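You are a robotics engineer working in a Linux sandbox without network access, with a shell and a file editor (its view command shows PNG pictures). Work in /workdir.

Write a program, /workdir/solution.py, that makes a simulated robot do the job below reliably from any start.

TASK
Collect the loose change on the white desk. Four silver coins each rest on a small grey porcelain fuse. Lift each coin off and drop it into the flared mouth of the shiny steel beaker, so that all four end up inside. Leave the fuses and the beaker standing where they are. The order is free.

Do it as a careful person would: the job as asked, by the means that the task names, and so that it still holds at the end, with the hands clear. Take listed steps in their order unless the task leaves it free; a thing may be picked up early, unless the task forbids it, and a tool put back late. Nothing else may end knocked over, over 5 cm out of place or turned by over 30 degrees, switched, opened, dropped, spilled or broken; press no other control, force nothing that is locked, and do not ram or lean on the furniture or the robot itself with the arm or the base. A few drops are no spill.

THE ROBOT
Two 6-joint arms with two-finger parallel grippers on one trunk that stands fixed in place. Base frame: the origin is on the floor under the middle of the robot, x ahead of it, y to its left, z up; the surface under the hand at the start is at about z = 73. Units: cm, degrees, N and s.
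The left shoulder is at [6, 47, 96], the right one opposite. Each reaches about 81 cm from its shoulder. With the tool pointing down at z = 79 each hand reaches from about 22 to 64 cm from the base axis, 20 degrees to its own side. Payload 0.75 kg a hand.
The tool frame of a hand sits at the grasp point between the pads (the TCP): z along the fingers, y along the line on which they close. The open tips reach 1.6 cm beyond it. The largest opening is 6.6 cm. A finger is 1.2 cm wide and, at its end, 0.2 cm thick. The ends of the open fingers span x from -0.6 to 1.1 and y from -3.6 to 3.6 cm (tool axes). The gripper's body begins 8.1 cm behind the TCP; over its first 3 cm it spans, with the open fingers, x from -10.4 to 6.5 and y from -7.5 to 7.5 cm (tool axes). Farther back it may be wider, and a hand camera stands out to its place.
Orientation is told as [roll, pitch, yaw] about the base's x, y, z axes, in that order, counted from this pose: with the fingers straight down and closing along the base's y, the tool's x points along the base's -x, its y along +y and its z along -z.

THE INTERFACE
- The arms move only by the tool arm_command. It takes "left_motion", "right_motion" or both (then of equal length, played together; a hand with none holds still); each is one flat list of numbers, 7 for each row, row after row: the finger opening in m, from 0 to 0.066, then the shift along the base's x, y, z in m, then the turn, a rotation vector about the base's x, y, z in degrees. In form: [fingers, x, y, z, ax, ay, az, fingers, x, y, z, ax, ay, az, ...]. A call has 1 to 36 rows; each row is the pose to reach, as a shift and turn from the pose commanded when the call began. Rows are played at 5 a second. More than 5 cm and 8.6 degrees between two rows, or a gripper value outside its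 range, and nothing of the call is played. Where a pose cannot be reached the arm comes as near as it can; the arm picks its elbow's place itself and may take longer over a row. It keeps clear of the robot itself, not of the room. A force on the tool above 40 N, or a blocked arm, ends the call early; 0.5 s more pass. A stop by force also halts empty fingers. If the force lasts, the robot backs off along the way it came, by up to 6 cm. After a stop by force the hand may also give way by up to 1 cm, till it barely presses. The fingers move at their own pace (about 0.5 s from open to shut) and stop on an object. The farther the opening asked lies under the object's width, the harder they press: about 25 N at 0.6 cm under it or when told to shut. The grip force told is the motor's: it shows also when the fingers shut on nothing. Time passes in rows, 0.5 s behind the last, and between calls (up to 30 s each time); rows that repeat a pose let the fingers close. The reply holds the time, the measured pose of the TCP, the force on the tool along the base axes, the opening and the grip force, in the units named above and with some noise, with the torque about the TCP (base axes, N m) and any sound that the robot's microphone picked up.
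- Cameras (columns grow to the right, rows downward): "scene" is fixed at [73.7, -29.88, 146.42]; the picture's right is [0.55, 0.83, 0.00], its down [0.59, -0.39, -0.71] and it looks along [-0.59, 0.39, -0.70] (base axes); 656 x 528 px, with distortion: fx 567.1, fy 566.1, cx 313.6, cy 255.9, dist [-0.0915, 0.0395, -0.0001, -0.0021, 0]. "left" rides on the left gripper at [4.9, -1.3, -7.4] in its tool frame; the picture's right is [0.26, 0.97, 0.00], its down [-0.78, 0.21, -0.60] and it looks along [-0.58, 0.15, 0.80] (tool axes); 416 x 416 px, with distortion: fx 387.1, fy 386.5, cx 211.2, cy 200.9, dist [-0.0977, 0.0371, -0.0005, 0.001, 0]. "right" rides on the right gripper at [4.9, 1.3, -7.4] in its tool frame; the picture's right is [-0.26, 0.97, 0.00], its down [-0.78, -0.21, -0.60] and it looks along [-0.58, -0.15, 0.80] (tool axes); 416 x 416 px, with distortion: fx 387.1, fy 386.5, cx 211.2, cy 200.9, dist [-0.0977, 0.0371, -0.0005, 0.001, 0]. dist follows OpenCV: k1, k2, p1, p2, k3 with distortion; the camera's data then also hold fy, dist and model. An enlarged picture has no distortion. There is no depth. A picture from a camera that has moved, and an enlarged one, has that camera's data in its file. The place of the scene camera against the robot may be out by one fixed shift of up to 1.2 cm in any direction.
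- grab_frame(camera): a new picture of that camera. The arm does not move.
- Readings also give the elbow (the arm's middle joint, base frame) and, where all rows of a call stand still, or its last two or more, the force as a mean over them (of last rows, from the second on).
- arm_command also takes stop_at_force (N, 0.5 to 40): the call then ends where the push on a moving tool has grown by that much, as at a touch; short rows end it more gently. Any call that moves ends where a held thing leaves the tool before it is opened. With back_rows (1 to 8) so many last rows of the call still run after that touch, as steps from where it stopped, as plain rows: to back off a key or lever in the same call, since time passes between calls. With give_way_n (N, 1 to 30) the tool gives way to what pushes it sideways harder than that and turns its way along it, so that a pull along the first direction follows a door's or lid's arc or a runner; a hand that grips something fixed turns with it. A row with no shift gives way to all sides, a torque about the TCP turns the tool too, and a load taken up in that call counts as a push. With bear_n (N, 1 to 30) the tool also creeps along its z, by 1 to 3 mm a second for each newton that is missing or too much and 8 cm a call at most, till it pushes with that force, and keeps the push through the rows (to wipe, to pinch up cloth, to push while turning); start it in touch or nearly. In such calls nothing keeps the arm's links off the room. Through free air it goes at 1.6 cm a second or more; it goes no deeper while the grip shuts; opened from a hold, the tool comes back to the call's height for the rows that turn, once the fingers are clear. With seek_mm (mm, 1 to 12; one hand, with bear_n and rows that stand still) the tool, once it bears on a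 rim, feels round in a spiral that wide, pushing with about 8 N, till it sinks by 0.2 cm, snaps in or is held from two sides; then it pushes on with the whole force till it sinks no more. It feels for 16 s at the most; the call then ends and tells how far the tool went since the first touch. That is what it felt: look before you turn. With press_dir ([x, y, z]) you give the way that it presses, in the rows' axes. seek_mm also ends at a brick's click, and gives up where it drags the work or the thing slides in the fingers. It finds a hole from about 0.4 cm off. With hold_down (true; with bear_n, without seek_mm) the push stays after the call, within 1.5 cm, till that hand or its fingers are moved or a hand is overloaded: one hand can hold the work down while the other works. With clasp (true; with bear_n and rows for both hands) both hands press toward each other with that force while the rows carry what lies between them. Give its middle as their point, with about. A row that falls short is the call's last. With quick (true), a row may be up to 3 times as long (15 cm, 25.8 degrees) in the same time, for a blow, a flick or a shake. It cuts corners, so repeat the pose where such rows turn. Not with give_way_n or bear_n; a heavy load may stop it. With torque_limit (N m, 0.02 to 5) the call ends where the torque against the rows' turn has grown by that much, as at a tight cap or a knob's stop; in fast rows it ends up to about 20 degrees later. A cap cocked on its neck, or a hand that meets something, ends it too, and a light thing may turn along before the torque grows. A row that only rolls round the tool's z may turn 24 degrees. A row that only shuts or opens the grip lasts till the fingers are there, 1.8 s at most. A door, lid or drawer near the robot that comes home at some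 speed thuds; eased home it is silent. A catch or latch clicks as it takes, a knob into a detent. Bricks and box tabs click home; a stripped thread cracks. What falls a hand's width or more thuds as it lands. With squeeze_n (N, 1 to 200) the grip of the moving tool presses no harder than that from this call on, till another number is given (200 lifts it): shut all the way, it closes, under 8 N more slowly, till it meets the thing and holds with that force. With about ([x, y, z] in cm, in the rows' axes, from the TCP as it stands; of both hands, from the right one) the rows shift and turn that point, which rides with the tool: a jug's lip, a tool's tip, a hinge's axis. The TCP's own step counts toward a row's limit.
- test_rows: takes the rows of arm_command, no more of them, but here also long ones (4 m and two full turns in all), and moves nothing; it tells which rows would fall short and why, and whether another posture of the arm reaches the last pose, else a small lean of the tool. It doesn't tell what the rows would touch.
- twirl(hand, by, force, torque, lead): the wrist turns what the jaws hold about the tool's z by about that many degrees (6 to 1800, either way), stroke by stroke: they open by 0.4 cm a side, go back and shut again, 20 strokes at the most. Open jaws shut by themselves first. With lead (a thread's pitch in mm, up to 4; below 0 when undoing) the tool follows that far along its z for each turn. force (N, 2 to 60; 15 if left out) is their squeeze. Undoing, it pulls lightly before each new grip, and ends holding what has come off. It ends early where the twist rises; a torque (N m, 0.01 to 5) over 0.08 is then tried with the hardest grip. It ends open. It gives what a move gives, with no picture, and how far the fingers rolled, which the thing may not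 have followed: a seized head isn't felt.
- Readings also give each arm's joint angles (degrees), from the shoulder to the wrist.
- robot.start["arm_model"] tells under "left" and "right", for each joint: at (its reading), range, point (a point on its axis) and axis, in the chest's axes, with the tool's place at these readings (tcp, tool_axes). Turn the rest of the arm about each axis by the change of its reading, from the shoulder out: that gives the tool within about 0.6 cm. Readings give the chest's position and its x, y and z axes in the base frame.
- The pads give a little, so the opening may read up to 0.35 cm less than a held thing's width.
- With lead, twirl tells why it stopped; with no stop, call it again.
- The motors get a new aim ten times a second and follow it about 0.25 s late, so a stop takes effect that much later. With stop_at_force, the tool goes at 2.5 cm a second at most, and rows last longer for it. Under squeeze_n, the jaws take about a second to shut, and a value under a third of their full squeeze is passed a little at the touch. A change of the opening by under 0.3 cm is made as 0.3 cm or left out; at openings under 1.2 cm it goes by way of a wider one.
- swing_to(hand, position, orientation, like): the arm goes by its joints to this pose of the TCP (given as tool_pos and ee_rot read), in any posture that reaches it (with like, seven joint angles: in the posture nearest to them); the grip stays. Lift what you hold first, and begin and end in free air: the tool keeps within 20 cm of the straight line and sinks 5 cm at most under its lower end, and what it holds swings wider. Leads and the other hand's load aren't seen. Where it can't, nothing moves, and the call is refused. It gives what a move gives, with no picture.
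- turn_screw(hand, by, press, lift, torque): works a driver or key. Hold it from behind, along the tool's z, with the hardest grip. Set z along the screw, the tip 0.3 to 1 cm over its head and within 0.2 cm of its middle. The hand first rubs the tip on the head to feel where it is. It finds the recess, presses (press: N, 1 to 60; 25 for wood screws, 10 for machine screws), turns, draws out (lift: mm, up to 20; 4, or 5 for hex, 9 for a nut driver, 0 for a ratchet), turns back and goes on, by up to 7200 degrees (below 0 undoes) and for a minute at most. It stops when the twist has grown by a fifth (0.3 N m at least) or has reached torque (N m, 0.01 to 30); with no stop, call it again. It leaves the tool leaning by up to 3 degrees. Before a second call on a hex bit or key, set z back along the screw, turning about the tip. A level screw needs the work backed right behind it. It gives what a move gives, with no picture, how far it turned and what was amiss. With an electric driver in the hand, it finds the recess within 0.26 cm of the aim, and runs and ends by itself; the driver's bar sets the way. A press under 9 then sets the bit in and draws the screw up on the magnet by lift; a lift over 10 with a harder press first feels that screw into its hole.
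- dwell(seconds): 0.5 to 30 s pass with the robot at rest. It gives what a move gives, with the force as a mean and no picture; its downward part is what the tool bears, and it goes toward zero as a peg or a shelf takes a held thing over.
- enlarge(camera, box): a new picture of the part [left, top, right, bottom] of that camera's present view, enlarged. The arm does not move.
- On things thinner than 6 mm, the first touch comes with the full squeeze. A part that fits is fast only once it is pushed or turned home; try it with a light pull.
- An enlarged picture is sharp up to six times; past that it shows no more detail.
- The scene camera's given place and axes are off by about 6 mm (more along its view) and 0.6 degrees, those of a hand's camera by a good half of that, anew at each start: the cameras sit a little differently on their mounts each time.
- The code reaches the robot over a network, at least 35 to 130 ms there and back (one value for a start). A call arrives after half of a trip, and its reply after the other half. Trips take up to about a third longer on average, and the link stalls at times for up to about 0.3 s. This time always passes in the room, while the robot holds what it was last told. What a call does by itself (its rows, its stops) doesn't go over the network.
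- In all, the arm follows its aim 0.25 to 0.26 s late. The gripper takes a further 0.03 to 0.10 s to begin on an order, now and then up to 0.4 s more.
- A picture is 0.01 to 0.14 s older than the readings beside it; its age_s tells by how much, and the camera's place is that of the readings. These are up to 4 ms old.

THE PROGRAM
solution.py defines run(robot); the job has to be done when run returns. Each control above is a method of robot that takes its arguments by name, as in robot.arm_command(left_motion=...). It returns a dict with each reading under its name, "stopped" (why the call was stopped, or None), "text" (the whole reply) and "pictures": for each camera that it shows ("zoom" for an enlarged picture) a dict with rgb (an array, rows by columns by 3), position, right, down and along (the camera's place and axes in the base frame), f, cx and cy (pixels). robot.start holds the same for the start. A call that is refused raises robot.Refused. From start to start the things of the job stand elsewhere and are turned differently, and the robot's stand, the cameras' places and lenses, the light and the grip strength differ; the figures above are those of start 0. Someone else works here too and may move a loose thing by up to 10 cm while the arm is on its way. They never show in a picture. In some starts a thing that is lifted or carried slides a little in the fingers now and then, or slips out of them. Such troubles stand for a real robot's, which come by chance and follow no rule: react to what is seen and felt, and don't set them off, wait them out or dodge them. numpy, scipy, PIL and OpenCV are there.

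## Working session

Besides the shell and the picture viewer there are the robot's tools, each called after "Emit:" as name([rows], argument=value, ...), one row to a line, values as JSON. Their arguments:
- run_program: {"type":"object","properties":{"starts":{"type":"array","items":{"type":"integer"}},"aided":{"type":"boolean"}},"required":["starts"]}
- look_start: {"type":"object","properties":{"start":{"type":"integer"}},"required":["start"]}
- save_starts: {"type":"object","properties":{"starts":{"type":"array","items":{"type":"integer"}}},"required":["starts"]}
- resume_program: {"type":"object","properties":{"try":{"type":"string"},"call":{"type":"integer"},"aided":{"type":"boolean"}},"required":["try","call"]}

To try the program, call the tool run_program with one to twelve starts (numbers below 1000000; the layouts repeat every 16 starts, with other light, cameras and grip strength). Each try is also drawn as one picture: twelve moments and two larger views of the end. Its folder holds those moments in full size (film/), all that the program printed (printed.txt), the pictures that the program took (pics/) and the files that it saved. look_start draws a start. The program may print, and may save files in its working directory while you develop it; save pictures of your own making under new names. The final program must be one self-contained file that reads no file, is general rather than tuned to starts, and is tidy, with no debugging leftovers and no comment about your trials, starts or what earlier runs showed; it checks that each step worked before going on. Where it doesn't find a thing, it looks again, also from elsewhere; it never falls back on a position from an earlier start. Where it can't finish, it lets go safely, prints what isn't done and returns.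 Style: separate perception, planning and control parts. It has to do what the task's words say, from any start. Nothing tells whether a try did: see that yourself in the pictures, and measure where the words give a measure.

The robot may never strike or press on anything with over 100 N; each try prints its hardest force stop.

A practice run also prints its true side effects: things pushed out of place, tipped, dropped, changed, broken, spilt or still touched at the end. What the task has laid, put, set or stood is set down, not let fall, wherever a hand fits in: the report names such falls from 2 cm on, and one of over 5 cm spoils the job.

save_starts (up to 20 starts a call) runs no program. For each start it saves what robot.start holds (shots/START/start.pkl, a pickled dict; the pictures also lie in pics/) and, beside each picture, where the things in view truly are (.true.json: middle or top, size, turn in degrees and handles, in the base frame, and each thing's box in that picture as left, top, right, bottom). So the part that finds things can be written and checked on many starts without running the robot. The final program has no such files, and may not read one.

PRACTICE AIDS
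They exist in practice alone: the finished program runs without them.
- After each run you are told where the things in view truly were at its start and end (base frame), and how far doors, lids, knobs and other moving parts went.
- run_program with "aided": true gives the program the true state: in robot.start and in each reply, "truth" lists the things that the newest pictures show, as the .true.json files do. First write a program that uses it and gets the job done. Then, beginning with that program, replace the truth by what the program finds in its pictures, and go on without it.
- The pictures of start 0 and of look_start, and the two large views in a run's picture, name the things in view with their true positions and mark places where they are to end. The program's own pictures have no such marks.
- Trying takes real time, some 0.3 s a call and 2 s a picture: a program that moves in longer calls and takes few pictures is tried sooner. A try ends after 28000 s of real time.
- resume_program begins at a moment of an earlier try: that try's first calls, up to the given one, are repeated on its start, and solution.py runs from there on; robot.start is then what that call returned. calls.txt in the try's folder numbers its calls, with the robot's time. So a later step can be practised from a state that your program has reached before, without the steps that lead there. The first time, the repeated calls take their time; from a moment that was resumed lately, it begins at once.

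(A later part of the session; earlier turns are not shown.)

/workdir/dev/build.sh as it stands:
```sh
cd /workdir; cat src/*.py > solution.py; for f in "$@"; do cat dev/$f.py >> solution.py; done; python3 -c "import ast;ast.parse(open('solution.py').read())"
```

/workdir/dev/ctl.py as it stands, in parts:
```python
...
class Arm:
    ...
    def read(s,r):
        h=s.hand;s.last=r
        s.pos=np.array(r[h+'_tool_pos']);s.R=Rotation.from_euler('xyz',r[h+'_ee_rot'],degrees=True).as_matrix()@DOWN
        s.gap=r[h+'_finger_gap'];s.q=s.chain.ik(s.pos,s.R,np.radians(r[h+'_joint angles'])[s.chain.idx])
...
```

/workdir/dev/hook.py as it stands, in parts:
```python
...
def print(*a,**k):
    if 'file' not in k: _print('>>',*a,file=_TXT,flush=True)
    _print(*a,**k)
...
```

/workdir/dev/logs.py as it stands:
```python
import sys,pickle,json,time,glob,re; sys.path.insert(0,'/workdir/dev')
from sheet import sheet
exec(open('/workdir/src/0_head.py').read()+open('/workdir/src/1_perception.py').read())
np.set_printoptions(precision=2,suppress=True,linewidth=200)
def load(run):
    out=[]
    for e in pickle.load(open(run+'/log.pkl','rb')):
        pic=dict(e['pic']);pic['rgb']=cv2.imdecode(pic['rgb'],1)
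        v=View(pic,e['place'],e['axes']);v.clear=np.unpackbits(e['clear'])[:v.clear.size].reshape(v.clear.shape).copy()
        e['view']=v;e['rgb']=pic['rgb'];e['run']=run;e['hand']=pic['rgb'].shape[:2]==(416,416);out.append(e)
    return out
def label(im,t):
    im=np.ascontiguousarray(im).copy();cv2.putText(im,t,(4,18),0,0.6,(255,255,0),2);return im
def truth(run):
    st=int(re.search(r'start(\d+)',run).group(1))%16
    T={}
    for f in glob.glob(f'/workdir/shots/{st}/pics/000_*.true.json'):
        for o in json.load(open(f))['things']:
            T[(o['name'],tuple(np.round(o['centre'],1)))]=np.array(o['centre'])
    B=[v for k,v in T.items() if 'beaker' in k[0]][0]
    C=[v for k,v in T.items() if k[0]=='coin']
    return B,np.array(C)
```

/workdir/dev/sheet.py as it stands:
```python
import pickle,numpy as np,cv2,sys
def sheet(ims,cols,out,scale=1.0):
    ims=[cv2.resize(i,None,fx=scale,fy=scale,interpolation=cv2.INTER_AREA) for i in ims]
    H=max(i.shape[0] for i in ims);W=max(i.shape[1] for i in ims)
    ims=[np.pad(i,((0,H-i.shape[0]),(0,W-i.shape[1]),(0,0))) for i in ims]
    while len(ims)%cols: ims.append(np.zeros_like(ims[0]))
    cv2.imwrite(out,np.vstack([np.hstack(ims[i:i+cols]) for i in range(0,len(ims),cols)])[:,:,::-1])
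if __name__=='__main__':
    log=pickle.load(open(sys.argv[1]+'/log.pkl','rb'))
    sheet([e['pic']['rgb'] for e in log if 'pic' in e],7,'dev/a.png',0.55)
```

Emit:
run_program(starts=[33,37,103,104,106,110])

```text
start 33: the program crashed; ended at 741 s after 468 calls; force stops 0; side effects: fuse tipped; fuse was pushed out of place; picture: runs/012_start33/film.png
truly, at the start (base frame, cm): coin middle [44.0, -23.0, 77.4], turned -90.0 degrees; steel beaker middle [31.2, -5.2, 78.5], turned -54.0 degrees; coin middle [38.0, -15.0, 77.4], turned -90.0 degrees; coin middle [38.0, 9.0, 77.4], turned -90.0 degrees; coin middle [44.0, 17.0, 77.4], turned -90.0 degrees; porcelain fuse middle [38.0, 9.0, 75.1], turned -90.0 degrees; porcelain fuse middle [38.0, -15.0, 75.1], turned -90.0 degrees; porcelain fuse middle [44.0, 17.0, 75.1], turned -90.0 degrees; porcelain fuse middle [44.0, -23.0, 75.1], turned -90.0 degrees; keyboard fn key middle [53.5, 9.9, 74.3], slid to -0.0 (shut 0.0, open 0.3); keyboard alt key middle [53.6, 7.0, 74.3], slid to -0.0 (shut 0.0, open 0.3); keyboard ctrl key middle [53.4, 12.8, 74.3], slid to -0.0 (shut 0.0, open 0.3); keyboard space key middle [53.8, -0.6, 74.3], slid to -0.0 (shut 0.0, open 0.3); keyboard y key middle [55.6, 8.5, 74.3], slid to -0.0 (shut 0.0, open 0.3); keyboard x key middle [55.7, 6.6, 74.3], slid to -0.0 (shut 0.0, open 0.3); keyboard shift key middle [55.5, 11.9, 74.3], slid to -0.0 (shut 0.0, open 0.3)
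truly, at the end (base frame, cm): coin middle [32.0, -5.2, 73.9], turned -68.0 degrees; steel beaker middle [31.1, -4.9, 78.5], turned -53.0 degrees; coin middle [31.1, -5.0, 73.5], turned -74.0 degrees; coin middle [30.3, -4.9, 73.7], turned -169.0 degrees; coin middle [37.8, 6.1, 73.1], turned 103.0 degrees; document folder middle [40.0, -54.8, 74.7], turned -88.0 degrees; document folder middle [40.0, -54.8, 74.0], turned -90.0 degrees; document folder middle [40.0, -54.8, 73.3], turned -91.0 degrees; stapler arm middle [54.1, 41.9, 77.1], turned to -0.0 degrees (shut 0.0, open 9.0); sticky note pad middle [50.0, -55.0, 75.5], turned -65.0 degrees; porcelain fuse middle [44.0, -23.0, 75.1], turned -90.0 degrees; stapler middle [54.0, 42.0, 74.6], turned -30.0 degrees; computer mouse middle [54.0, -29.0, 74.9], turned -10.0 degrees; porcelain fuse middle [44.0, 17.0, 75.1], turned -90.0 degrees; headset middle [59.9, 54.8, 75.9], turned -82.0 degrees; ballpoint pen middle [56.0, 31.0, 73.5], turned -10.0 degrees
truly, parts that move: keyboard fn key slides from 0 (shut) to 3 (open) mm: -0 at the start, -0 to -0 on the way, -0 at the end; keyboard alt key slides from 0 (shut) to 3 (open) mm: -0 at the start, -0 to -0 on the way, -0 at the end; keyboard ctrl key slides from 0 (shut) to 3 (open) mm: -0 at the start, -0 to -0 on the way, -0 at the end; keyboard space key slides from 0 (shut) to 3 (open) mm: -0 at the start, -0 to -0 on the way, -0 at the end; keyboard y key slides from 0 (shut) to 3 (open) mm: -0 at the start, -0 to -0 on the way, -0 at the end; keyboard x key slides from 0 (shut) to 3 (open) mm: -0 at the start, -0 to -0 on the way, -0 at the end; keyboard shift key slides from 0 (shut) to 3 (open) mm: -0 at the start, -0 to -0 on the way, -0 at the end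; stapler arm turns from 0 (shut) to 9 (open) degrees: -0 at the start, -0 to -0 on the way, -0 at the end
Trying anew: FAULT dropped at [ 36.4 -12.8  88.6].
FAULT mouth [27.19  0.62 84.  ]
Trying anew: FAULT dropped at [38.7  7.3 88.6].
Trying anew: no coin shows near [ 37. -14.  73.].
Trying anew: no room to pinch the coin at [39.  8. 73.].
Trying anew: no coin shows near [ 37. -14.  73.].
Trying anew: no room to pinch the coin at [39.  8. 73.].
Trying anew: no coin shows near [ 37. -14.  73.].
Trying anew: no room to pinch the coin at [39.  8. 73.].
Trying anew: no coin shows near [ 37. -14.  73.].
Trying anew: no room to pinch the coin at [39.  8. 73.].
Trying anew: no coin shows near [ 37. -14.  73.].
Trying anew: no room to pinch the coin at [39.  8. 73.].
Trying anew: no coin shows near [37.  7. 76.].
Trying anew: no room to pinch the coin at [39.  8. 73.].
Trying anew: the fingers did not close on the coin.
Trying anew: no room to pinch the coin at [39.  8. 73.].
Not done: only 3 of the 4 coins are known to be in the beaker.
Traceback (most recent call last):
  File "solution.py", line 1149, in run
    finally:_pickle.dump(_LOG,open('log.pkl','wb'))
            ~~~~~~~~~~~~^^^^^^^^^^^^^^^^^^^^^^^^^^^
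_pickle.PicklingError: Can't pickle <class '<run_path>.Standard'>: import of module '<run_path>' failed

start 37: the program crashed; ended at 884 s after 598 calls; force stops 0; side effects: none; picture: runs/012_start37/film.png
truly, at the start (base frame, cm): coin middle [39.0, -18.0, 77.4], turned -90.0 degrees; steel beaker middle [30.6, 2.9, 78.5], turned -49.0 degrees; coin middle [33.0, -10.0, 77.4], turned -90.0 degrees; coin middle [33.0, 14.0, 77.4], turned -90.0 degrees; coin middle [39.0, 22.0, 77.4], turned -90.0 degrees; porcelain fuse middle [33.0, -10.0, 75.1], turned -90.0 degrees; porcelain fuse middle [39.0, -18.0, 75.1], turned -90.0 degrees; porcelain fuse middle [33.0, 14.0, 75.1], turned -90.0 degrees; porcelain fuse middle [39.0, 22.0, 75.1], turned -90.0 degrees; keyboard right key middle [49.2, -7.6, 74.3], slid to -0.0 (shut 0.0, open 0.3); computer mouse middle [49.0, -24.0, 74.9], turned -10.0 degrees; keyboard left key middle [49.1, -3.8, 74.3], slid to -0.0 (shut 0.0, open 0.3); keyboard down key middle [51.3, -7.5, 74.3], slid to -0.0 (shut 0.0, open 0.3); keyboard fn key middle [48.4, 14.9, 74.3], slid to -0.0 (shut 0.0, open 0.3); keyboard alt key middle [48.6, 12.0, 74.3], slid to -0.0 (shut 0.0, open 0.3); keyboard ctrl key middle [48.3, 17.8, 74.3], slid to -0.0 (shut 0.0, open 0.3)
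truly, at the end (base frame, cm): steel beaker middle [30.6, 2.9, 78.5], turned -49.0 degrees; coin middle [34.4, 11.8, 73.1], turned -89.0 degrees; document folder middle [35.0, -49.8, 74.7], turned -88.0 degrees; document folder middle [35.0, -49.8, 74.0], turned -89.0 degrees; document folder middle [35.0, -49.8, 73.3], turned -91.0 degrees; sticky note pad middle [45.0, -50.0, 75.5], turned -65.0 degrees; porcelain fuse middle [39.0, 22.0, 75.1], turned -90.0 degrees; porcelain fuse middle [39.0, -18.0, 75.1], turned -90.0 degrees; computer mouse middle [49.0, -24.0, 74.9], turned -10.0 degrees; lid middle [63.0, -33.5, 83.3], turned -90.0 degrees; highlighter middle [55.0, -31.5, 73.9], turned -85.0 degrees; pencil middle [64.9, -37.8, 81.9], turned 94.0 degrees; porcelain fuse middle [33.0, 14.0, 75.1], turned -90.0 degrees; highlighter middle [65.0, -41.3, 79.1], turned -90.0 degrees; keyboard ctrl key middle [48.3, 17.8, 74.3], slid to -0.0 (shut 0.0, open 0.3); pen tin middle [65.0, -40.0, 79.2], turned -90.0 degrees
truly, parts that move: keyboard right key slides from 0 (shut) to 3 (open) mm: -0 at the start, -0 to -0 on the way, -0 at the end; keyboard left key slides from 0 (shut) to 3 (open) mm: -0 at the start, -0 to -0 on the way, -0 at the end; keyboard down key slides from 0 (shut) to 3 (open) mm: -0 at the start, -0 to -0 on the way, -0 at the end; keyboard fn key slides from 0 (shut) to 3 (open) mm: -0 at the start, -0 to -0 on the way, -0 at the end; keyboard alt key slides from 0 (shut) to 3 (open) mm: -0 at the start, -0 to -0 on the way, -0 at the end; keyboard ctrl key slides from 0 (shut) to 3 (open) mm: -0 at the start, -0 to -0 on the way, -0 at the end; keyboard y key slides from 0 (shut) to 3 (open) mm: -0 at the start, -0 to -0 on the way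, -0 at the end; keyboard shift key slides from 0 (shut) to 3 (open) mm: -0 at the start, -0 to -0 on the way, -0 at the end
Trying anew: FAULT dropped at [ 37.3 -12.8  88.6].
FAULT mouth [38.42  6.01 84.  ]
Trying anew: FAULT dropped at [34.6 11.4 88.6].
Trying anew: the right arm cannot reach [ 37. -13.  89.].
Trying anew: no arm can take the coin at [34. 11. 73.] to the beaker.
Trying anew: no arm can take the coin at [34. 11. 74.] to the beaker.
Trying anew: no arm can take the coin at [34. 11. 73.] to the beaker.
Trying anew: no arm can take the coin at [34. 11. 74.] to the beaker.
Trying anew: no arm can take the coin at [34. 11. 74.] to the beaker.
Not done: only 3 of the 4 coins are known to be in the beaker.
Traceback (most recent call last):
  File "solution.py", line 1149, in run
    finally:_pickle.dump(_LOG,open('log.pkl','wb'))
            ~~~~~~~~~~~~^^^^^^^^^^^^^^^^^^^^^^^^^^^
_pickle.PicklingError: Can't pickle <class '<run_path>.Standard'>: import of module '<run_path>' failed

start 103: the program crashed; ended at 310 s after 198 calls; force stops 0; side effects: none; picture: runs/012_start103/film.png
truly, at the start (base frame, cm): coin middle [39.0, -13.0, 77.4], turned -90.0 degrees; steel beaker middle [40.8, 6.7, 78.5], turned 96.0 degrees; coin middle [33.0, -5.0, 77.4], turned -90.0 degrees; coin middle [33.0, 19.0, 77.4], turned -90.0 degrees; coin middle [39.0, 27.0, 77.4], turned -90.0 degrees; porcelain fuse middle [33.0, -5.0, 75.1], turned -90.0 degrees; porcelain fuse middle [39.0, -13.0, 75.1], turned -90.0 degrees; keyboard right key middle [49.2, -2.6, 74.3], slid to -0.0 (shut 0.0, open 0.3); keyboard left key middle [49.1, 1.2, 74.3], slid to -0.0 (shut 0.0, open 0.3); porcelain fuse middle [33.0, 19.0, 75.1], turned -90.0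 degrees; porcelain fuse middle [39.0, 27.0, 75.1], turned -90.0 degrees; keyboard down key middle [51.3, -2.5, 74.3], slid to -0.0 (shut 0.0, open 0.3); keyboard up key middle [51.2, 1.3, 74.3], slid to -0.0 (shut 0.0, open 0.3); computer mouse middle [49.0, -19.0, 74.9], turned -10.0 degrees; keyboard dot key middle [51.1, 4.6, 74.3], slid to -0.0 (shut 0.0, open 0.3); keyboard space key middle [48.8, 9.4, 74.3], slid to -0.0 (shut 0.0, open 0.3)
truly, at the end (base frame, cm): steel beaker middle [40.8, 6.7, 78.5], turned 96.0 degrees; coin middle [41.3, 7.2, 73.5], turned -93.0 degrees; coin middle [40.3, 6.9, 73.7], turned -91.0 degrees; coin middle [40.3, 7.4, 73.9], turned 148.0 degrees; document folder middle [35.0, -44.8, 74.7], turned -88.0 degrees; document folder middle [35.0, -44.8, 74.0], turned -89.0 degrees; document folder middle [35.0, -44.8, 73.3], turned -91.0 degrees; sticky note pad middle [45.0, -45.0, 75.5], turned -65.0 degrees; porcelain fuse middle [39.0, 27.0, 75.1], turned -90.0 degrees; porcelain fuse middle [33.0, 19.0, 75.1], turned -90.0 degrees; lid middle [63.0, -28.5, 83.3], turned -90.0 degrees; computer mouse middle [49.0, -19.0, 74.9], turned -10.0 degrees; highlighter middle [55.0, -26.5, 73.9], turned -85.0 degrees; porcelain fuse middle [39.0, -13.0, 75.1], turned -90.0 degrees; pencil middle [64.9, -32.8, 81.9], turned 94.0 degrees; highlighter middle [65.0, -36.3, 79.1], turned -90.0 degrees
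truly, parts that move: keyboard right key slides from 0 (shut) to 3 (open) mm: -0 at the start, -0 to -0 on the way, -0 at the end; keyboard left key slides from 0 (shut) to 3 (open) mm: -0 at the start, -0 to -0 on the way, -0 at the end; keyboard down key slides from 0 (shut) to 3 (open) mm: -0 at the start, -0 to -0 on the way, -0 at the end; keyboard up key slides from 0 (shut) to 3 (open) mm: -0 at the start, -0 to -0 on the way, -0 at the end; keyboard dot key slides from 0 (shut) to 3 (open) mm: -0 at the start, -0 to -0 on the way, -0 at the end; keyboard space key slides from 0 (shut) to 3 (open) mm: -0 at the start, -0 to -0 on the way, -0 at the end; keyboard ctrl key slides from 0 (shut) to 3 (open) mm: -0 at the start, -0 to -0 on the way, -0 at the end; stapler arm turns from 0 (shut) to 9 (open) degrees: -0 at the start, -0 to -0 on the way, -0 at the end
Trying anew: FAULT dropped at [40.4 -1.2 88.6].
FAULT mouth [35.55  4.54 84.  ]
Trying anew: FAULT dropped at [40.  21.9 88.6].
Trying anew: the right arm stopped: stopped in row 6 (right hand): the held thing left the tool; the commanded pose is now the measured one.
Done: the coins are in the beaker.
Traceback (most recent call last):
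  File "solution.py", line 1149, in run
    finally:_pickle.dump(_LOG,open('log.pkl','wb'))
            ~~~~~~~~~~~~^^^^^^^^^^^^^^^^^^^^^^^^^^^
_pickle.PicklingError: Can't pickle <class '<run_path>.Standard'>: import of module '<run_path>' failed

start 104: the program crashed; ended at 310 s after 204 calls; force stops 0; side effects: none; picture: runs/012_start104/film.png
truly, at the start (base frame, cm): coin middle [49.0, -23.0, 77.4], turned -90.0 degrees; steel beaker middle [47.4, -2.2, 78.5], turned 89.0 degrees; coin middle [43.0, -15.0, 77.4], turned -90.0 degrees; coin middle [43.0, 9.0, 77.4], turned -90.0 degrees; coin middle [49.0, 17.0, 77.4], turned -90.0 degrees; porcelain fuse middle [43.0, -15.0, 75.1], turned -90.0 degrees; porcelain fuse middle [49.0, -23.0, 75.1], turned -90.0 degrees; porcelain fuse middle [43.0, 9.0, 75.1], turned -90.0 degrees; porcelain fuse middle [49.0, 17.0, 75.1], turned -90.0 degrees; computer mouse middle [59.0, -29.0, 74.9], turned -10.0 degrees; keyboard right key middle [59.2, -12.6, 74.3], slid to -0.0 (shut 0.0, open 0.3); keyboard left key middle [59.1, -8.8, 74.3], slid to -0.0 (shut 0.0, open 0.3); keyboard down key middle [61.3, -12.6, 74.3], slid to -0.0 (shut 0.0, open 0.3); keyboard up key middle [61.2, -8.7, 74.3], slid to -0.0 (shut 0.0, open 0.3)
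truly, at the end (base frame, cm): steel beaker middle [47.4, -2.2, 78.5], turned 89.0 degrees; coin middle [48.1, -2.5, 74.2], turned 154.0 degrees; document folder middle [45.0, -54.8, 74.7], turned -88.0 degrees; document folder middle [45.0, -54.8, 74.0], turned -90.0 degrees; document folder middle [45.0, -54.8, 73.3], turned -91.0 degrees; stapler arm middle [59.1, 41.9, 77.1], turned to -0.0 degrees (shut 0.0, open 9.0); sticky note pad middle [55.0, -55.0, 75.5], turned -65.0 degrees; porcelain fuse middle [49.0, -23.0, 75.1], turned -90.0 degrees; stapler middle [59.0, 42.0, 74.6], turned -30.0 degrees; porcelain fuse middle [43.0, -15.0, 75.1], turned -90.0 degrees; porcelain fuse middle [49.0, 17.0, 75.1], turned -90.0 degrees; computer mouse middle [59.0, -29.0, 74.9], turned -10.0 degrees; ballpoint pen middle [61.0, 31.0, 73.5], turned -10.0 degrees; headset middle [64.9, 54.8, 75.9], turned -82.0 degrees; thick envelope middle [40.0, 76.5, 74.4], turned -93.0 degrees
truly, parts that move: keyboard right key slides from 0 (shut) to 3 (open) mm: -0 at the start, -0 to -0 on the way, -0 at the end; keyboard left key slides from 0 (shut) to 3 (open) mm: -0 at the start, -0 to -0 on the way, -0 at the end; keyboard down key slides from 0 (shut) to 3 (open) mm: -0 at the start, -0 to -0 on the way, -0 at the end; keyboard up key slides from 0 (shut) to 3 (open) mm: -0 at the start, -0 to -0 on the way, -0 at the end; stapler arm turns from 0 (shut) to 9 (open) degrees: -0 at the start, -0 to -0 on the way, -0 at the end; keyboard space key slides from 0 (shut) to 3 (open) mm: -0 at the start, -0 to -0 on the way, -0 at the end; keyboard m key slides from 0 (shut) to 3 (open) mm: -0 at the start, -0 to -0 on the way, -0 at the end; keyboard n key slides from 0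 (shut) to 3 (open) mm: -0 at the start, -0 to -0 on the way, -0 at the end
Trying anew: FAULT dropped at [ 48.4 -11.3  88.6].
FAULT mouth [45.08  5.72 84.  ]
Trying anew: FAULT dropped at [48.6 10.6 88.6].
Trying anew: the left arm stopped: stopped in row 5 (left hand): the held thing left the tool; the commanded pose is now the measured one.
Done: the coins are in the beaker.
Traceback (most recent call last):
  File "solution.py", line 1149, in run
    finally:_pickle.dump(_LOG,open('log.pkl','wb'))
            ~~~~~~~~~~~~^^^^^^^^^^^^^^^^^^^^^^^^^^^
_pickle.PicklingError: Can't pickle <class '<run_path>.Standard'>: import of module '<run_path>' failed

start 106: the program crashed; ended at 246 s after 175 calls; force stops 0; side effects: none; picture: runs/012_start106/film.png
truly, at the start (base frame, cm): coin middle [39.0, -18.0, 77.4], turned -90.0 degrees; steel beaker middle [34.4, 4.2, 78.5], turned 47.0 degrees; coin middle [33.0, -10.0, 77.4], turned -90.0 degrees; coin middle [33.0, 14.0, 77.4], turned -90.0 degrees; coin middle [39.0, 22.0, 77.4], turned -90.0 degrees; porcelain fuse middle [33.0, 14.0, 75.1], turned -90.0 degrees; porcelain fuse middle [33.0, -10.0, 75.1], turned -90.0 degrees; porcelain fuse middle [39.0, -18.0, 75.1], turned -90.0 degrees; porcelain fuse middle [39.0, 22.0, 75.1], turned -90.0 degrees; keyboard ctrl key middle [48.4, 17.8, 74.3], slid to -0.0 (shut 0.0, open 0.3); keyboard fn key middle [48.5, 14.9, 74.3], slid to -0.0 (shut 0.0, open 0.3); keyboard alt key middle [48.6, 12.0, 74.3], slid to -0.0 (shut 0.0, open 0.3); keyboard right key middle [49.2, -7.6, 74.3], slid to -0.0 (shut 0.0, open 0.3); computer mouse middle [49.0, -24.0, 74.9], turned -10.0 degrees; keyboard shift key middle [50.5, 16.9, 74.3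], slid to -0.0 (shut 0.0, open 0.3); keyboard left key middle [49.1, -3.8, 74.3], slid to -0.0 (shut 0.0, open 0.3)
truly, at the end (base frame, cm): coin middle [33.5, 4.1, 74.0], turned -100.0 degrees; steel beaker middle [34.4, 4.2, 78.5], turned 47.0 degrees; coin middle [34.5, 4.3, 73.5], turned -83.0 degrees; coin middle [35.0, 3.8, 73.7], turned -132.0 degrees; coin middle [33.7, 4.8, 74.2], turned 89.0 degrees; document folder middle [35.0, -49.8, 74.7], turned -88.0 degrees; document folder middle [35.0, -49.8, 74.0], turned -90.0 degrees; document folder middle [35.0, -49.8, 73.3], turned -91.0 degrees; sticky note pad middle [45.0, -50.0, 75.5], turned -65.0 degrees; stapler arm middle [49.1, 46.9, 77.1], turned to -0.0 degrees (shut 0.0, open 9.0); stapler middle [49.0, 47.0, 74.6], turned -30.0 degrees; porcelain fuse middle [38.9, 22.0, 75.1], turned -91.0 degrees; ballpoint pen middle [51.0, 36.0, 73.5], turned -10.0 degrees; porcelain fuse middle [39.0, -18.0, 75.1], turned -90.0 degrees; computer mouse middle [49.0, -24.0, 74.9], turned -10.0 degrees; lid middle [63.0, -33.5, 83.3], turned -90.0 degrees
truly, parts that move: keyboard ctrl key slides from 0 (shut) to 3 (open) mm: -0 at the start, -0 to -0 on the way, -0 at the end; keyboard fn key slides from 0 (shut) to 3 (open) mm: -0 at the start, -0 to -0 on the way, -0 at the end; keyboard alt key slides from 0 (shut) to 3 (open) mm: -0 at the start, -0 to -0 on the way, -0 at the end; keyboard right key slides from 0 (shut) to 3 (open) mm: -0 at the start, -0 to -0 on the way, -0 at the end; keyboard shift key slides from 0 (shut) to 3 (open) mm: -0 at the start, -0 to -0 on the way, -0 at the end; keyboard left key slides from 0 (shut) to 3 (open) mm: -0 at the start, -0 to -0 on the way, -0 at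 the end; keyboard y key slides from 0 (shut) to 3 (open) mm: -0 at the start, -0 to -0 on the way, -0 at the end; keyboard x key slides from 0 (shut) to 3 (open) mm: -0 at the start, -0 to -0 on the way, -0 at the end
Trying anew: FAULT dropped at [ 38.2 -12.5  88.6].
FAULT mouth [29.3   3.63 84.  ]
Trying anew: FAULT dropped at [38.4 17.6 88.6].
Done: the coins are in the beaker.
Traceback (most recent call last):
  File "solution.py", line 1149, in run
    finally:_pickle.dump(_LOG,open('log.pkl','wb'))
            ~~~~~~~~~~~~^^^^^^^^^^^^^^^^^^^^^^^^^^^
_pickle.PicklingError: Can't pickle <class '<run_path>.Standard'>: import of module '<run_path>' failed

start 110: the program crashed; ended at 259 s after 181 calls; force stops 0; side effects: none; picture: runs/012_start110/film.png
truly, at the start (base frame, cm): coin middle [49.0, -13.0, 77.4], turned -90.0 degrees; steel beaker middle [46.5, 2.3, 78.5], turned -96.0 degrees; coin middle [43.0, -5.0, 77.4], turned -90.0 degrees; coin middle [43.0, 19.0, 77.4], turned -90.0 degrees; coin middle [49.0, 27.0, 77.4], turned -90.0 degrees; porcelain fuse middle [43.0, -5.0, 75.1], turned -90.0 degrees; porcelain fuse middle [49.0, -13.0, 75.1], turned -90.0 degrees; porcelain fuse middle [43.0, 19.0, 75.1], turned -90.0 degrees; porcelain fuse middle [49.0, 27.0, 75.1], turned -90.0 degrees; keyboard right key middle [59.2, -2.6, 74.3], slid to -0.0 (shut 0.0, open 0.3)
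truly, at the end (base frame, cm): coin middle [47.2, 2.8, 73.9], turned 39.0 degrees; steel beaker middle [46.5, 2.3, 78.5], turned -96.0 degrees; coin middle [45.6, 2.1, 73.7], turned -119.0 degrees; coin middle [46.7, 1.5, 74.2], turned -108.0 degrees; document folder middle [45.0, -44.8, 74.7], turned -88.0 degrees; document folder middle [45.0, -44.8, 74.0], turned -90.0 degrees; document folder middle [45.0, -44.8, 73.3], turned -91.0 degrees; sticky note pad middle [55.0, -45.0, 75.5], turned -65.0 degrees; porcelain fuse middle [49.0, 27.0, 75.1], turned -90.0 degrees; stapler arm middle [59.1, 51.9, 77.1], turned to -0.0 degrees (shut 0.0, open 9.0); porcelain fuse middle [43.0, 19.0, 75.1], turned -90.0 degrees; stapler middle [59.0, 52.0, 74.6], turned -30.0 degrees; ballpoint pen middle [61.0, 41.0, 73.5], turned -10.0 degrees; keyboard ctrl key middle [58.4, 22.8, 74.3], slid to -0.0 (shut 0.0, open 0.3)
truly, parts that move: keyboard right key slides from 0 (shut) to 3 (open) mm: -0 at the start, -0 to -0 on the way, -0 at the end; stapler arm turns from 0 (shut) to 9 (open) degrees: -0 at the start, -0 to -0 on the way, -0 at the end; keyboard ctrl key slides from 0 (shut) to 3 (open) mm: -0 at the start, -0 to -0 on the way, -0 at the end; keyboard left key slides from 0 (shut) to 3 (open) mm: -0 at the start, -0 to -0 on the way, -0 at the end; keyboard space key slides from 0 (shut) to 3 (open) mm: -0 at the start, -0 to -0 on the way, -0 at the end; keyboard dot key slides from 0 (shut) to 3 (open) mm: -0 at the start, -0 to -0 on the way, -0 at the end; keyboard m key slides from 0 (shut) to 3 (open) mm: -0 at the start, -0 to -0 on the way, -0 at the end; keyboard up key slides from 0 (shut) to 3 (open) mm: -0 at the start, -0 to -0 on the way, -0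 at the end
Trying anew: FAULT dropped at [48.5 -9.6 88.6].
FAULT mouth [40.99  9.53 84.  ]
Trying anew: FAULT dropped at [48.2 19.7 88.6].
Done: the coins are in the beaker.
Traceback (most recent call last):
  File "solution.py", line 1149, in run
    finally:_pickle.dump(_LOG,open('log.pkl','wb'))
            ~~~~~~~~~~~~^^^^^^^^^^^^^^^^^^^^^^^^^^^
_pickle.PicklingError: Can't pickle <class '<run_path>.Standard'>: import of module '<run_path>' failed
```

```bash
cd /workdir && sed -i 's/args=a\[1:\],kw=k/args=[tuple(x) if isinstance(x,tuple) else x for x in a[1:]],kw=k/' dev/hook.py && grep -c 'isinstance(x,tuple)' dev/hook.py && sh dev/build.sh hook && grep -H LOWGRIP runs/012*/trace.txt | cut -c6-150; for r in 103 104; do echo == $r; grep -v 'find_coins $' runs/012_start$r/trace.txt | grep -B7 -A3 '>> .*left the tool' | cut -c1-190; done; echo == 33; grep -v 'find_coins $' runs/012_start33/trace.txt | sed -n '/FAULT dropped at \[38.7/,$p' | grep -v 'clearest\|grab_frame' | cut -c1-150 | head -48
```

```text
1
012_start103/trace.txt:    LOWGRIP lean 18.0 roll 2.4 miss(ahead,side,up) [-0.12  0.04 -0.11] q 1.0
012_start103/trace.txt:    LOWGRIP gap 2.94
012_start103/trace.txt:    LOWGRIP lean -1.0 roll 1.7 miss(ahead,side,up) [-0.    0.13 -0.1 ] q 1.0
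012_start103/trace.txt:    LOWGRIP gap 2.94
012_start103/trace.txt:    LOWGRIP lean 20.0 roll 0.3 miss(ahead,side,up) [-0.02 -0.   -0.01] q 1.0
012_start103/trace.txt:    LOWGRIP gap 2.94
012_start104/trace.txt:    LOWGRIP lean 25.0 roll -1.0 miss(ahead,side,up) [-0.05  0.33 -0.09] q 1.0
012_start104/trace.txt:    LOWGRIP gap 2.94
012_start104/trace.txt:    LOWGRIP lean -6.0 roll 1.2 miss(ahead,side,up) [ 0.06  0.12 -0.09] q 1.0
012_start104/trace.txt:    LOWGRIP gap 2.98
012_start104/trace.txt:    LOWGRIP lean -10.0 roll 0.0 miss(ahead,side,up) [ 0.03  0.39 -0.01] q 1.0
012_start104/trace.txt:    LOWGRIP gap 2.95
012_start106/trace.txt:    LOWGRIP lean 0.0 roll 0.0 miss(ahead,side,up) [ 0.01  0.05 -0.01] q 1.0
012_start106/trace.txt:    LOWGRIP gap 3.01
012_start106/trace.txt:    LOWGRIP lean -4.0 roll -0.7 miss(ahead,side,up) [-0.14  0.13  0.01] q 0.921875
012_start106/trace.txt:    LOWGRIP gap 3.01
012_start110/trace.txt:    LOWGRIP lean -4.0 roll 0.2 miss(ahead,side,up) [ 0.19 -0.13  0.04] q 1.0
012_start110/trace.txt:    LOWGRIP gap 2.97
012_start110/trace.txt:    LOWGRIP lean -5.0 roll 0.3 miss(ahead,side,up) [-0.03  0.02  0.04] q 0.96875
012_start110/trace.txt:    LOWGRIP gap 3.01
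012_start33/trace.txt:    LOWGRIP lean -5.0 roll 0.2 miss(ahead,side,up) [ 0.07  0.22 -0.25] q 0.0
012_start33/trace.txt:    LOWGRIP gap 2.98
012_start37/trace.txt:    LOWGRIP lean 6.0 roll -0.3 miss(ahead,side,up) [-0.13  0.2   0.  ] q 1.0
012_start37/trace.txt:    LOWGRIP gap 2.96
== 103
121 t=179.4 r 6 o=5.0 [40.98, -1.68, 75.3] [3.8, -18.6, 92.1] gap 4.99 grip 0.1 F [-13.3, -14.8, 8.4] 
122 grab_frame {'camera': 'right'}
    find_coins [40.88 -1.99 73.59][-0.2 -0.9] q1.00
    LOWGRIP lean 18.0 roll 2.4 miss(ahead,side,up) [-0.12  0.04 -0.11] q 1.0
123 t=182.4 r 6 o=0.0 [41.16, -1.4, 75.25] [3.4, -19.2, 92.1] gap 2.94 grip 16.1 F [5.1, 3.7, 6.0] 
    LOWGRIP gap 2.94
124 t=184.2 r 7 o=0.0 [40.94, -1.64, 75.54] [4.2, -18.4, 91.8] gap 1.25 grip 0.1 F [2.9, 1.6, 0.7] stopped in row 6 (right hand): the held thing left the tool; the commanded pose is now the 
>> Trying anew: the right arm stopped: stopped in row 6 (right hand): the held thing left the tool; the commanded pose is now the measured one.
125 t=186.7 r 9 o=0.0 [41.82, -0.9, 88.09] [2.3, -18.8, 91.9] gap 0.0 grip 25.7 F [-0.9, -0.8, -8.0] 
126 t=190.7 r 17 o=6.6 [30.53, -42.87, 102.76] [0.3, -1.6, 8.8] gap 6.59 grip 0.0 F [9.8, 3.6, 1.3] 
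127 t=193.7 l 12 o=6.6 [29.28, 17.58, 87.96] [1.7, -2.6, 1.1] gap 6.56 grip 0.1 F [-7.1, 10.7, 1.5] 
== 104
150 t=217.9 l 7 o=5.0 [48.47, 11.0, 74.47] [1.9, 4.1, 59.6] gap 4.94 grip 0.0 F [-9.7, 8.6, 6.4] 
151 grab_frame {'camera': 'left'}
    find_coins [48.1  10.65 72.98][-1.2 -0.2] q1.00
    LOWGRIP lean -6.0 roll 1.2 miss(ahead,side,up) [ 0.06  0.12 -0.09] q 1.0
152 t=220.9 l 6 o=0.0 [48.58, 10.98, 74.47] [2.0, 4.2, 59.2] gap 2.98 grip 14.1 F [3.2, -2.5, 7.1] 
    LOWGRIP gap 2.98
153 t=222.6 l 7 o=0.0 [48.21, 11.19, 74.59] [3.3, 4.1, 59.2] gap 0.29 grip 0.1 F [-5.3, 4.5, 9.0] stopped in row 5 (left hand): the held thing left the tool; the commanded pose is now the me
>> Trying anew: the left arm stopped: stopped in row 5 (left hand): the held thing left the tool; the commanded pose is now the measured one.
154 t=225.1 l 9 o=0.0 [48.94, 10.39, 88.35] [3.3, 4.9, 58.8] gap 0.0 grip 1.5 F [-0.7, -0.5, -8.1] 
155 t=228.7 l 15 o=6.6 [30.5, 43.3, 102.18] [-0.9, -1.3, -9.0] gap 6.57 grip 0.1 F [12.7, -3.0, 2.5] 
156 grab_frame {'camera': 'scene'}
== 33
>> Trying anew: FAULT dropped at [38.7  7.3 88.6].
90 t=133.2 l 15 o=6.6 [31.2, 43.51, 103.24] [-0.4, 2.1, -8.7] gap 6.58 grip 0.1 F [9.4, -2.3, 1.4] 
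    find_coins [ 37.08 -13.52  73.2 ][0. 0.] q0.00
    find_coins [ 37.11 -13.52  73.2 ][0. 0.] q0.00
    find_coins [38.43  5.68 73.2 ][0. 0.] q0.00
100 t=147.1 r 16 o=6.6 [34.81, -4.95, 87.32] [2.9, -1.7, -62.8] gap 6.55 grip 0.0 F [-10.8, -18.0, -1.4] 
>> Trying anew: no coin shows near [ 37. -14.  73.].
102 t=149.1 r 3 o=6.6 [34.82, -4.89, 88.36] [2.4, -2.1, -62.8] gap 6.55 grip 0.1 F [-1.0, -1.0, -7.7] 
103 t=152.7 r 15 o=6.6 [30.77, -43.16, 102.68] [4.7, -1.5, 8.7] gap 6.55 grip 0.1 F [6.7, 2.1, -2.7] 
104 t=156.7 l 17 o=6.6 [30.38, 1.19, 87.11] [0.6, 1.9, 13.1] gap 6.58 grip 0.1 F [-9.5, 19.4, -1.8] 
    find_coins [38.79  7.97 73.2 ][0. 0.] q0.00
>> Trying anew: no room to pinch the coin at [39.  8. 73.].
107 t=158.7 l 3 o=6.6 [30.31, 1.25, 88.5] [1.0, 2.0, 13.1] gap 6.58 grip 0.1 F [-1.2, 1.6, -8.7] 
108 t=162.7 l 17 o=6.6 [30.66, 43.18, 102.81] [-1.6, 2.9, -8.3] gap 6.58 grip 0.2 F [0.3, -0.5, -9.4] 
    find_coins [ 37.07 -13.52  73.2 ][0. 0.] q0.00
    find_coins [ 37.11 -13.52  73.2 ][0. 0.] q0.00
    find_coins [38.43  5.68 73.2 ][0. 0.] q0.00
118 t=175.9 r 16 o=6.6 [34.89, -5.06, 87.66] [3.3, -1.9, -62.3] gap 6.55 grip 0.0 F [-11.9, -17.9, -1.6] 
>> Trying anew: no coin shows near [ 37. -14.  73.].
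120 t=180.4 r 16 o=6.6 [30.92, -43.31, 102.57] [4.6, -0.2, 8.1] gap 6.55 grip 0.1 F [1.0, 3.3, -9.6] 
121 t=184.4 l 17 o=6.6 [30.94, 0.92, 87.4] [-0.7, 1.5, 12.7] gap 6.58 grip 0.0 F [-10.9, 20.0, -1.5] 
    find_coins [38.78  8.   73.2 ][0. 0.] q0.00
>> Trying anew: no room to pinch the coin at [39.  8. 73.].
124 t=186.4 l 3 o=6.6 [30.84, 1.0, 88.55] [-0.2, 1.6, 12.7] gap 6.58 grip 0.0 F [-0.5, 2.3, -8.8] 
125 t=190.4 l 17 o=6.6 [30.76, 43.43, 102.98] [-1.6, 2.8, -8.5] gap 6.58 grip 0.1 F [4.0, -2.4, -7.2] 
    find_coins [ 37.08 -13.52  73.2 ][0. 0.] q0.00
    find_coins [ 37.11 -13.52  73.2 ][0. 0.] q0.00
    find_coins [38.43  5.68 73.2 ][0. 0.] q0.00
135 t=205.2 r 16 o=6.6 [34.82, -4.72, 88.04] [3.4, -1.8, -62.1] gap 6.55 grip 0.1 F [-11.4, -17.8, -2.1] 
>> Trying anew: no coin shows near [ 37. -14.  73.].
137 t=209.8 r 16 o=6.6 [30.66, -43.15, 102.26] [4.8, -1.0, 8.4] gap 6.55 grip 0.0 F [4.1, 2.1, -6.3] 
138 t=213.8 l 17 o=6.6 [30.21, 0.75, 87.46] [-0.2, 1.4, 13.2] gap 6.58 grip 0.1 F [-9.1, 20.5, -1.6] 
    find_coins [38.83  8.13 73.2 ][0. 0.] q0.00
>> Trying anew: no room to pinch the coin at [39.  8. 73.].
141 t=216.0 l 3 o=6.6 [30.22, 0.73, 88.4] [0.3, 1.6, 13.1] gap 6.58 grip 0.0 F [-1.2, 1.7, -7.9] 
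142 t=219.9 l 17 o=6.6 [30.77, 43.4, 102.88] [-1.7, 2.9, -8.8] gap 6.58 grip 0.1 F [1.1, -1.3, -7.8] 
    find_coins [ 37.08 -13.52  73.2 ][0. 0.] q0.00
    find_coins [ 37.11 -13.52  73.2 ][0. 0.] q0.00
    find_coins [38.43  5.68 73.2 ][0. 0.] q0.00
152 t=237.1 r 16 o=6.6 [34.93, -4.8, 87.7] [3.3, -1.8, -62.5] gap 6.55 grip 0.0 F [-10.8, -18.3, -0.5] 
>> Trying anew: no coin shows near [ 37. -14.  73.].
154 t=241.9 r 16 o=6.6 [30.58, -43.24, 102.52] [4.6, -0.7, 8.4] gap 6.55 grip 0.1 F [4.9, 1.4, -5.8] 
155 t=245.9 l 17 o=6.6 [30.7, 0.91, 87.58] [-0.6, 1.6, 12.8] gap 6.58 grip 0.1 F [-9.0, 20.1, -1.2] 
    find_coins [38.8   8.04 73.2 ][0. 0.] q0.00
>> Trying anew: no room to pinch the coin at [39.  8. 73.].
158 t=248.1 l 3 o=6.6 [30.58, 0.99, 88.45] [0.2, 1.8, 12.8] gap 6.58 grip 0.1 F [-0.8, 2.0, -8.3] 
159 t=252.2 l 17 o=6.6 [30.83, 43.29, 103.07] [-1.5, 2.2, -8.3] gap 6.58 grip 0.1 F [4.9, -2.0, -3.5] 
    find_coins [ 37.08 -13.53  73.2 ][0. 0.] q0.00
```

View /workdir/runs/012_start33/film.png

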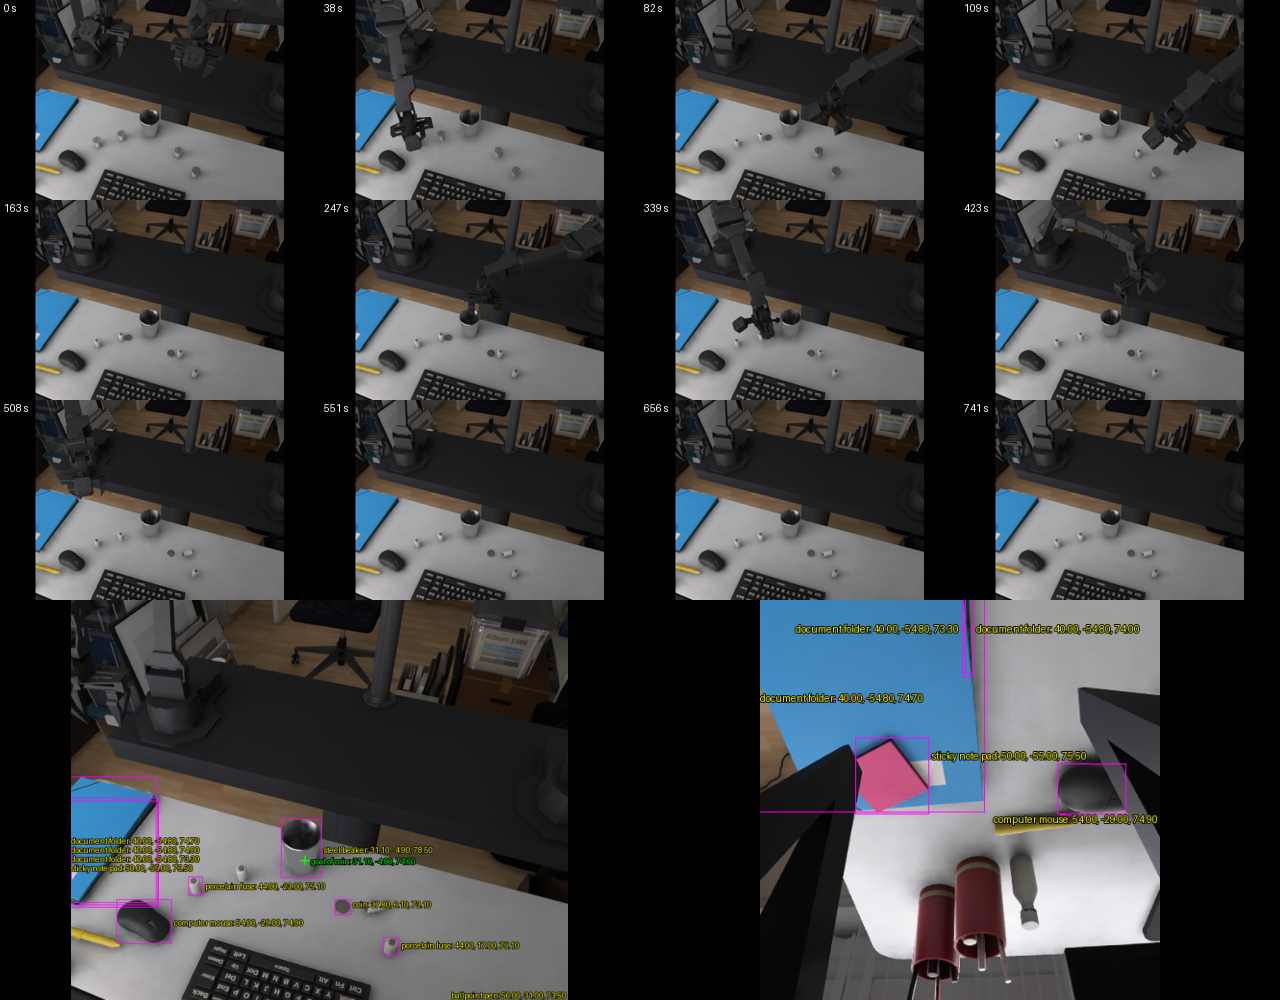

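```bash
cd /workdir && grep -v 'find_coins $' runs/012_start33/trace.txt | awk '/t=4[0-9][0-9]\./{f=1} /t=51[0-9]\./{f=0} f' | grep -v 'clearest' | cut -c1-150 | head -60; ls runs/012_start33/pics | sed -n '1,3p;$p'; ls runs/012_start33/pics | wc -l
```

```text
255 t=403.4 r 6 o=6.6 [38.7, -23.68, 98.43] [2.6, 0.1, 29.9] gap 6.58 grip 0.0 F [13.7, 11.1, 2.7] 
256 grab_frame {'camera': 'right'}
261 t=411.2 r 9 o=6.6 [17.32, -23.64, 98.48] [3.0, -1.0, 56.7] gap 6.58 grip 0.0 F [8.0, 11.2, 3.1] 
262 grab_frame {'camera': 'right'}
267 t=423.1 r 11 o=6.6 [28.86, 2.55, 96.25] [2.5, -4.0, 60.5] gap 6.58 grip 0.1 F [-10.5, -23.8, -6.9] 
268 grab_frame {'camera': 'right'}
    find_coins [34.5   4.68 78.63][6.  3.1] q0.75
273 t=435.4 r 17 o=6.6 [31.11, -43.38, 103.03] [3.2, -1.3, 8.8] gap 6.58 grip 0.0 F [12.0, 1.8, 1.5] 
274 t=439.8 l 19 o=6.6 [33.62, 9.75, 88.01] [-1.3, 3.5, -106.3] gap 6.58 grip 0.0 F [-10.3, 13.2, -1.0] 
275 grab_frame {'camera': 'left'}
    find_coins [36.85  8.33 77.47][-0.2  1.1] q0.66
276 grab_frame {'camera': 'scene'}
277 t=443.8 l 12 o=5.0 [37.03, 8.15, 88.34] [0.0, 2.0, -51.6] gap 4.97 grip 0.1 F [-13.3, 15.7, -1.6] 
278 t=445.8 l 7 o=5.0 [36.75, 8.38, 80.81] [-0.4, 3.5, -51.5] gap 4.97 grip 0.1 F [-0.4, 0.8, 4.4] 
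279 grab_frame {'camera': 'left'}
    find_coins [37.08  7.7  76.12][-2.1  1.3] q0.67
280 t=448.4 l 8 o=5.0 [37.88, 6.21, 78.85] [-0.3, 0.3, -51.7] gap 4.95 grip 0.1 F [-6.3, 5.9, 17.7] 
281 grab_frame {'camera': 'left'}
    find_coins [37.27  7.4  75.65][-0.2  3.9] q0.70
282 t=450.8 l 8 o=5.0 [36.94, 8.32, 74.66] [-0.5, 2.5, -51.5] gap 4.95 grip 0.0 F [7.4, -12.0, 12.5] 
283 grab_frame {'camera': 'left'}
>> Trying anew: no coin shows near [37.  7. 76.].
284 t=453.7 l 10 o=5.0 [37.19, 8.22, 88.12] [-0.2, 3.0, -51.0] gap 4.97 grip 0.1 F [-1.2, 1.2, -8.2] 
285 t=457.3 l 15 o=6.6 [31.05, 43.5, 102.91] [-0.3, 1.7, -8.5] gap 6.58 grip 0.1 F [8.8, -2.0, 0.6] 
286 grab_frame {'camera': 'scene'}
    find_coins [38.42  5.68 73.2 ][0. 0.] q0.00
295 t=471.6 r 6 o=6.6 [28.0, -31.23, 97.76] [2.2, 0.7, 27.9] gap 6.58 grip 0.1 F [0.9, -1.0, 6.8] 
296 grab_frame {'camera': 'right'}
301 t=479.5 r 5 o=6.6 [25.86, -21.17, 97.77] [2.9, 0.1, 45.9] gap 6.58 grip 0.1 F [-7.0, -11.1, -3.7] 
302 grab_frame {'camera': 'right'}
307 t=489.4 r 5 o=6.6 [25.64, -9.5, 97.84] [2.8, 0.2, 57.5] gap 6.58 grip 0.1 F [-8.5, -15.3, -4.5] 
308 grab_frame {'camera': 'right'}
    find_coins [36.69  5.93 73.2 ][0. 0.] q0.00
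    find_coins [36.69  5.96 73.2 ][0. 0.] q0.00
313 t=499.7 r 6 o=6.6 [37.49, -10.9, 97.7] [2.8, 0.0, 44.5] gap 6.58 grip 0.1 F [-13.6, -14.4, -5.2] 
314 grab_frame {'camera': 'right'}
319 t=508.4 r 6 o=6.6 [38.54, -23.83, 98.26] [2.8, 0.2, 30.2] gap 6.58 grip 0.0 F [14.7, 11.4, 2.4] 
320 grab_frame {'camera': 'right'}
000_left.json
000_left.png
000_right.json
505_scene.png
634
```

```bash
cd /workdir && cat > dev/t9.py <<'EOF'
exec(open('/workdir/dev/logs.py').read())
rows=[]
for run in sorted(sum([glob.glob('/workdir/runs/'+a) for a in ('008*','010*')],[])):
    B,C=truth(run)
    for e in pickle.load(open(run+'/log.pkl','rb')):
        if e['fn']!='find_coins':continue
        shape=cv2.imdecode(e['pic']['rgb'],1).shape[:2]
        for pl,n,q in e['out'] or []:
            d=np.linalg.norm(pl-e['place']);err=min(np.linalg.norm(pl-c) for c in C)
            rows.append((d,q,err,pl[2],e['n'],run[-6:]))
for name,lo,hi in(('near',0,10.5),('3cm',10.5,15),('first',15,24),('survey',24,50),('scene',50,999)):
    q=np.sort([r[1] for r in rows if lo<=r[0]<hi]);print(name,len(q),q[:12],np.percentile(q,[25,50]) if len(q) else '')
print([(r[5],r[4],round(r[0]),round(r[1],2),round(r[2],1)) for r in rows if r[1]<0.82])
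EOF
python3 dev/t9.py | sed 's/np.float64//g'; ls runs/012_start33/pics | grep -n 'left.png' | head -12 | tr '\n' ' '
```

```text
near 173 [0.72 0.77 0.77 0.81 0.81 0.81 0.81 0.81 0.81 0.83 0.83 0.84] [0.89 0.94]
3cm 81 [0.78 0.86 0.89 0.89 0.89 0.94 0.94 0.97 0.97 0.98 0.98 0.98] [1. 1.]
first 80 [0.94 0.98 0.98 0.98 0.98 1.   1.   1.   1.   1.   1.   1.  ] [1. 1.]
survey 3 [1. 1. 1.] [1. 1.]
scene 194 [0.62 0.74 0.78 0.87 0.87 0.87 0.89 0.91 0.92 0.92 0.95 0.97] [1. 1.]
[('tart24', 27, 9, (0.81), (0.2)), ('tart24', 31, 9, (0.81), (0.2)), ('tart25', 86, 10, (0.81), (0.5)), ('tart25', 88, 10, (0.81), (0.5)), ('tart28', 26, 9, (0.81), (0.1)), ('tart28', 91, 9, (0.72), (0.2)), ('tart29', 27, 10, (0.81), (0.2)), ('tart30', 89, 84, (0.74), (1.2)), ('tart30', 143, 84, (0.78), (1.2)), ('123457', 26, 9, (0.77), (0.4)), ('333333', 89, 9, (0.77), (0.3)), ('t40075', 98, 95, (0.62), (6.3)), ('rt7724', 85, 12, (0.78), (0.2))]
2:000_left.png 60:071_left.png 64:075_left.png 66:078_left.png 68:084_left.png 70:088_left.png 72:093_left.png 76:097_left.png 78:100_left.png 100:126_left.png 124:144_left.png 148:162_left.png 
```

```bash
cd /workdir && python3 - <<'EOF'
import json,glob,cv2,numpy as np
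ims=[]
for f in sorted(glob.glob('runs/012_start33/pics/*_left.png')+glob.glob('runs/012_start33/pics/*_right.png')):
    n=int(f.split('/')[-1][:3])
    if 100<n<150 : 
        j=json.load(open(f[:-3]+'json'));print(f[-13:],np.round(j['position'],1));
        im=cv2.imread(f);im=np.clip(im*(170/np.percentile(im,90)),0,255).astype(np.uint8);ims.append(im)
cv2.imwrite('dev/a.png',np.hstack(ims[:2]))
EOF
```

```text
121_right.png [33.4 -0.1 94.5]
/126_left.png [26.  -1.2 94.6]
141_right.png [33.4 -0.2 94.8]
/144_left.png [26.5 -1.3 94.9]
```

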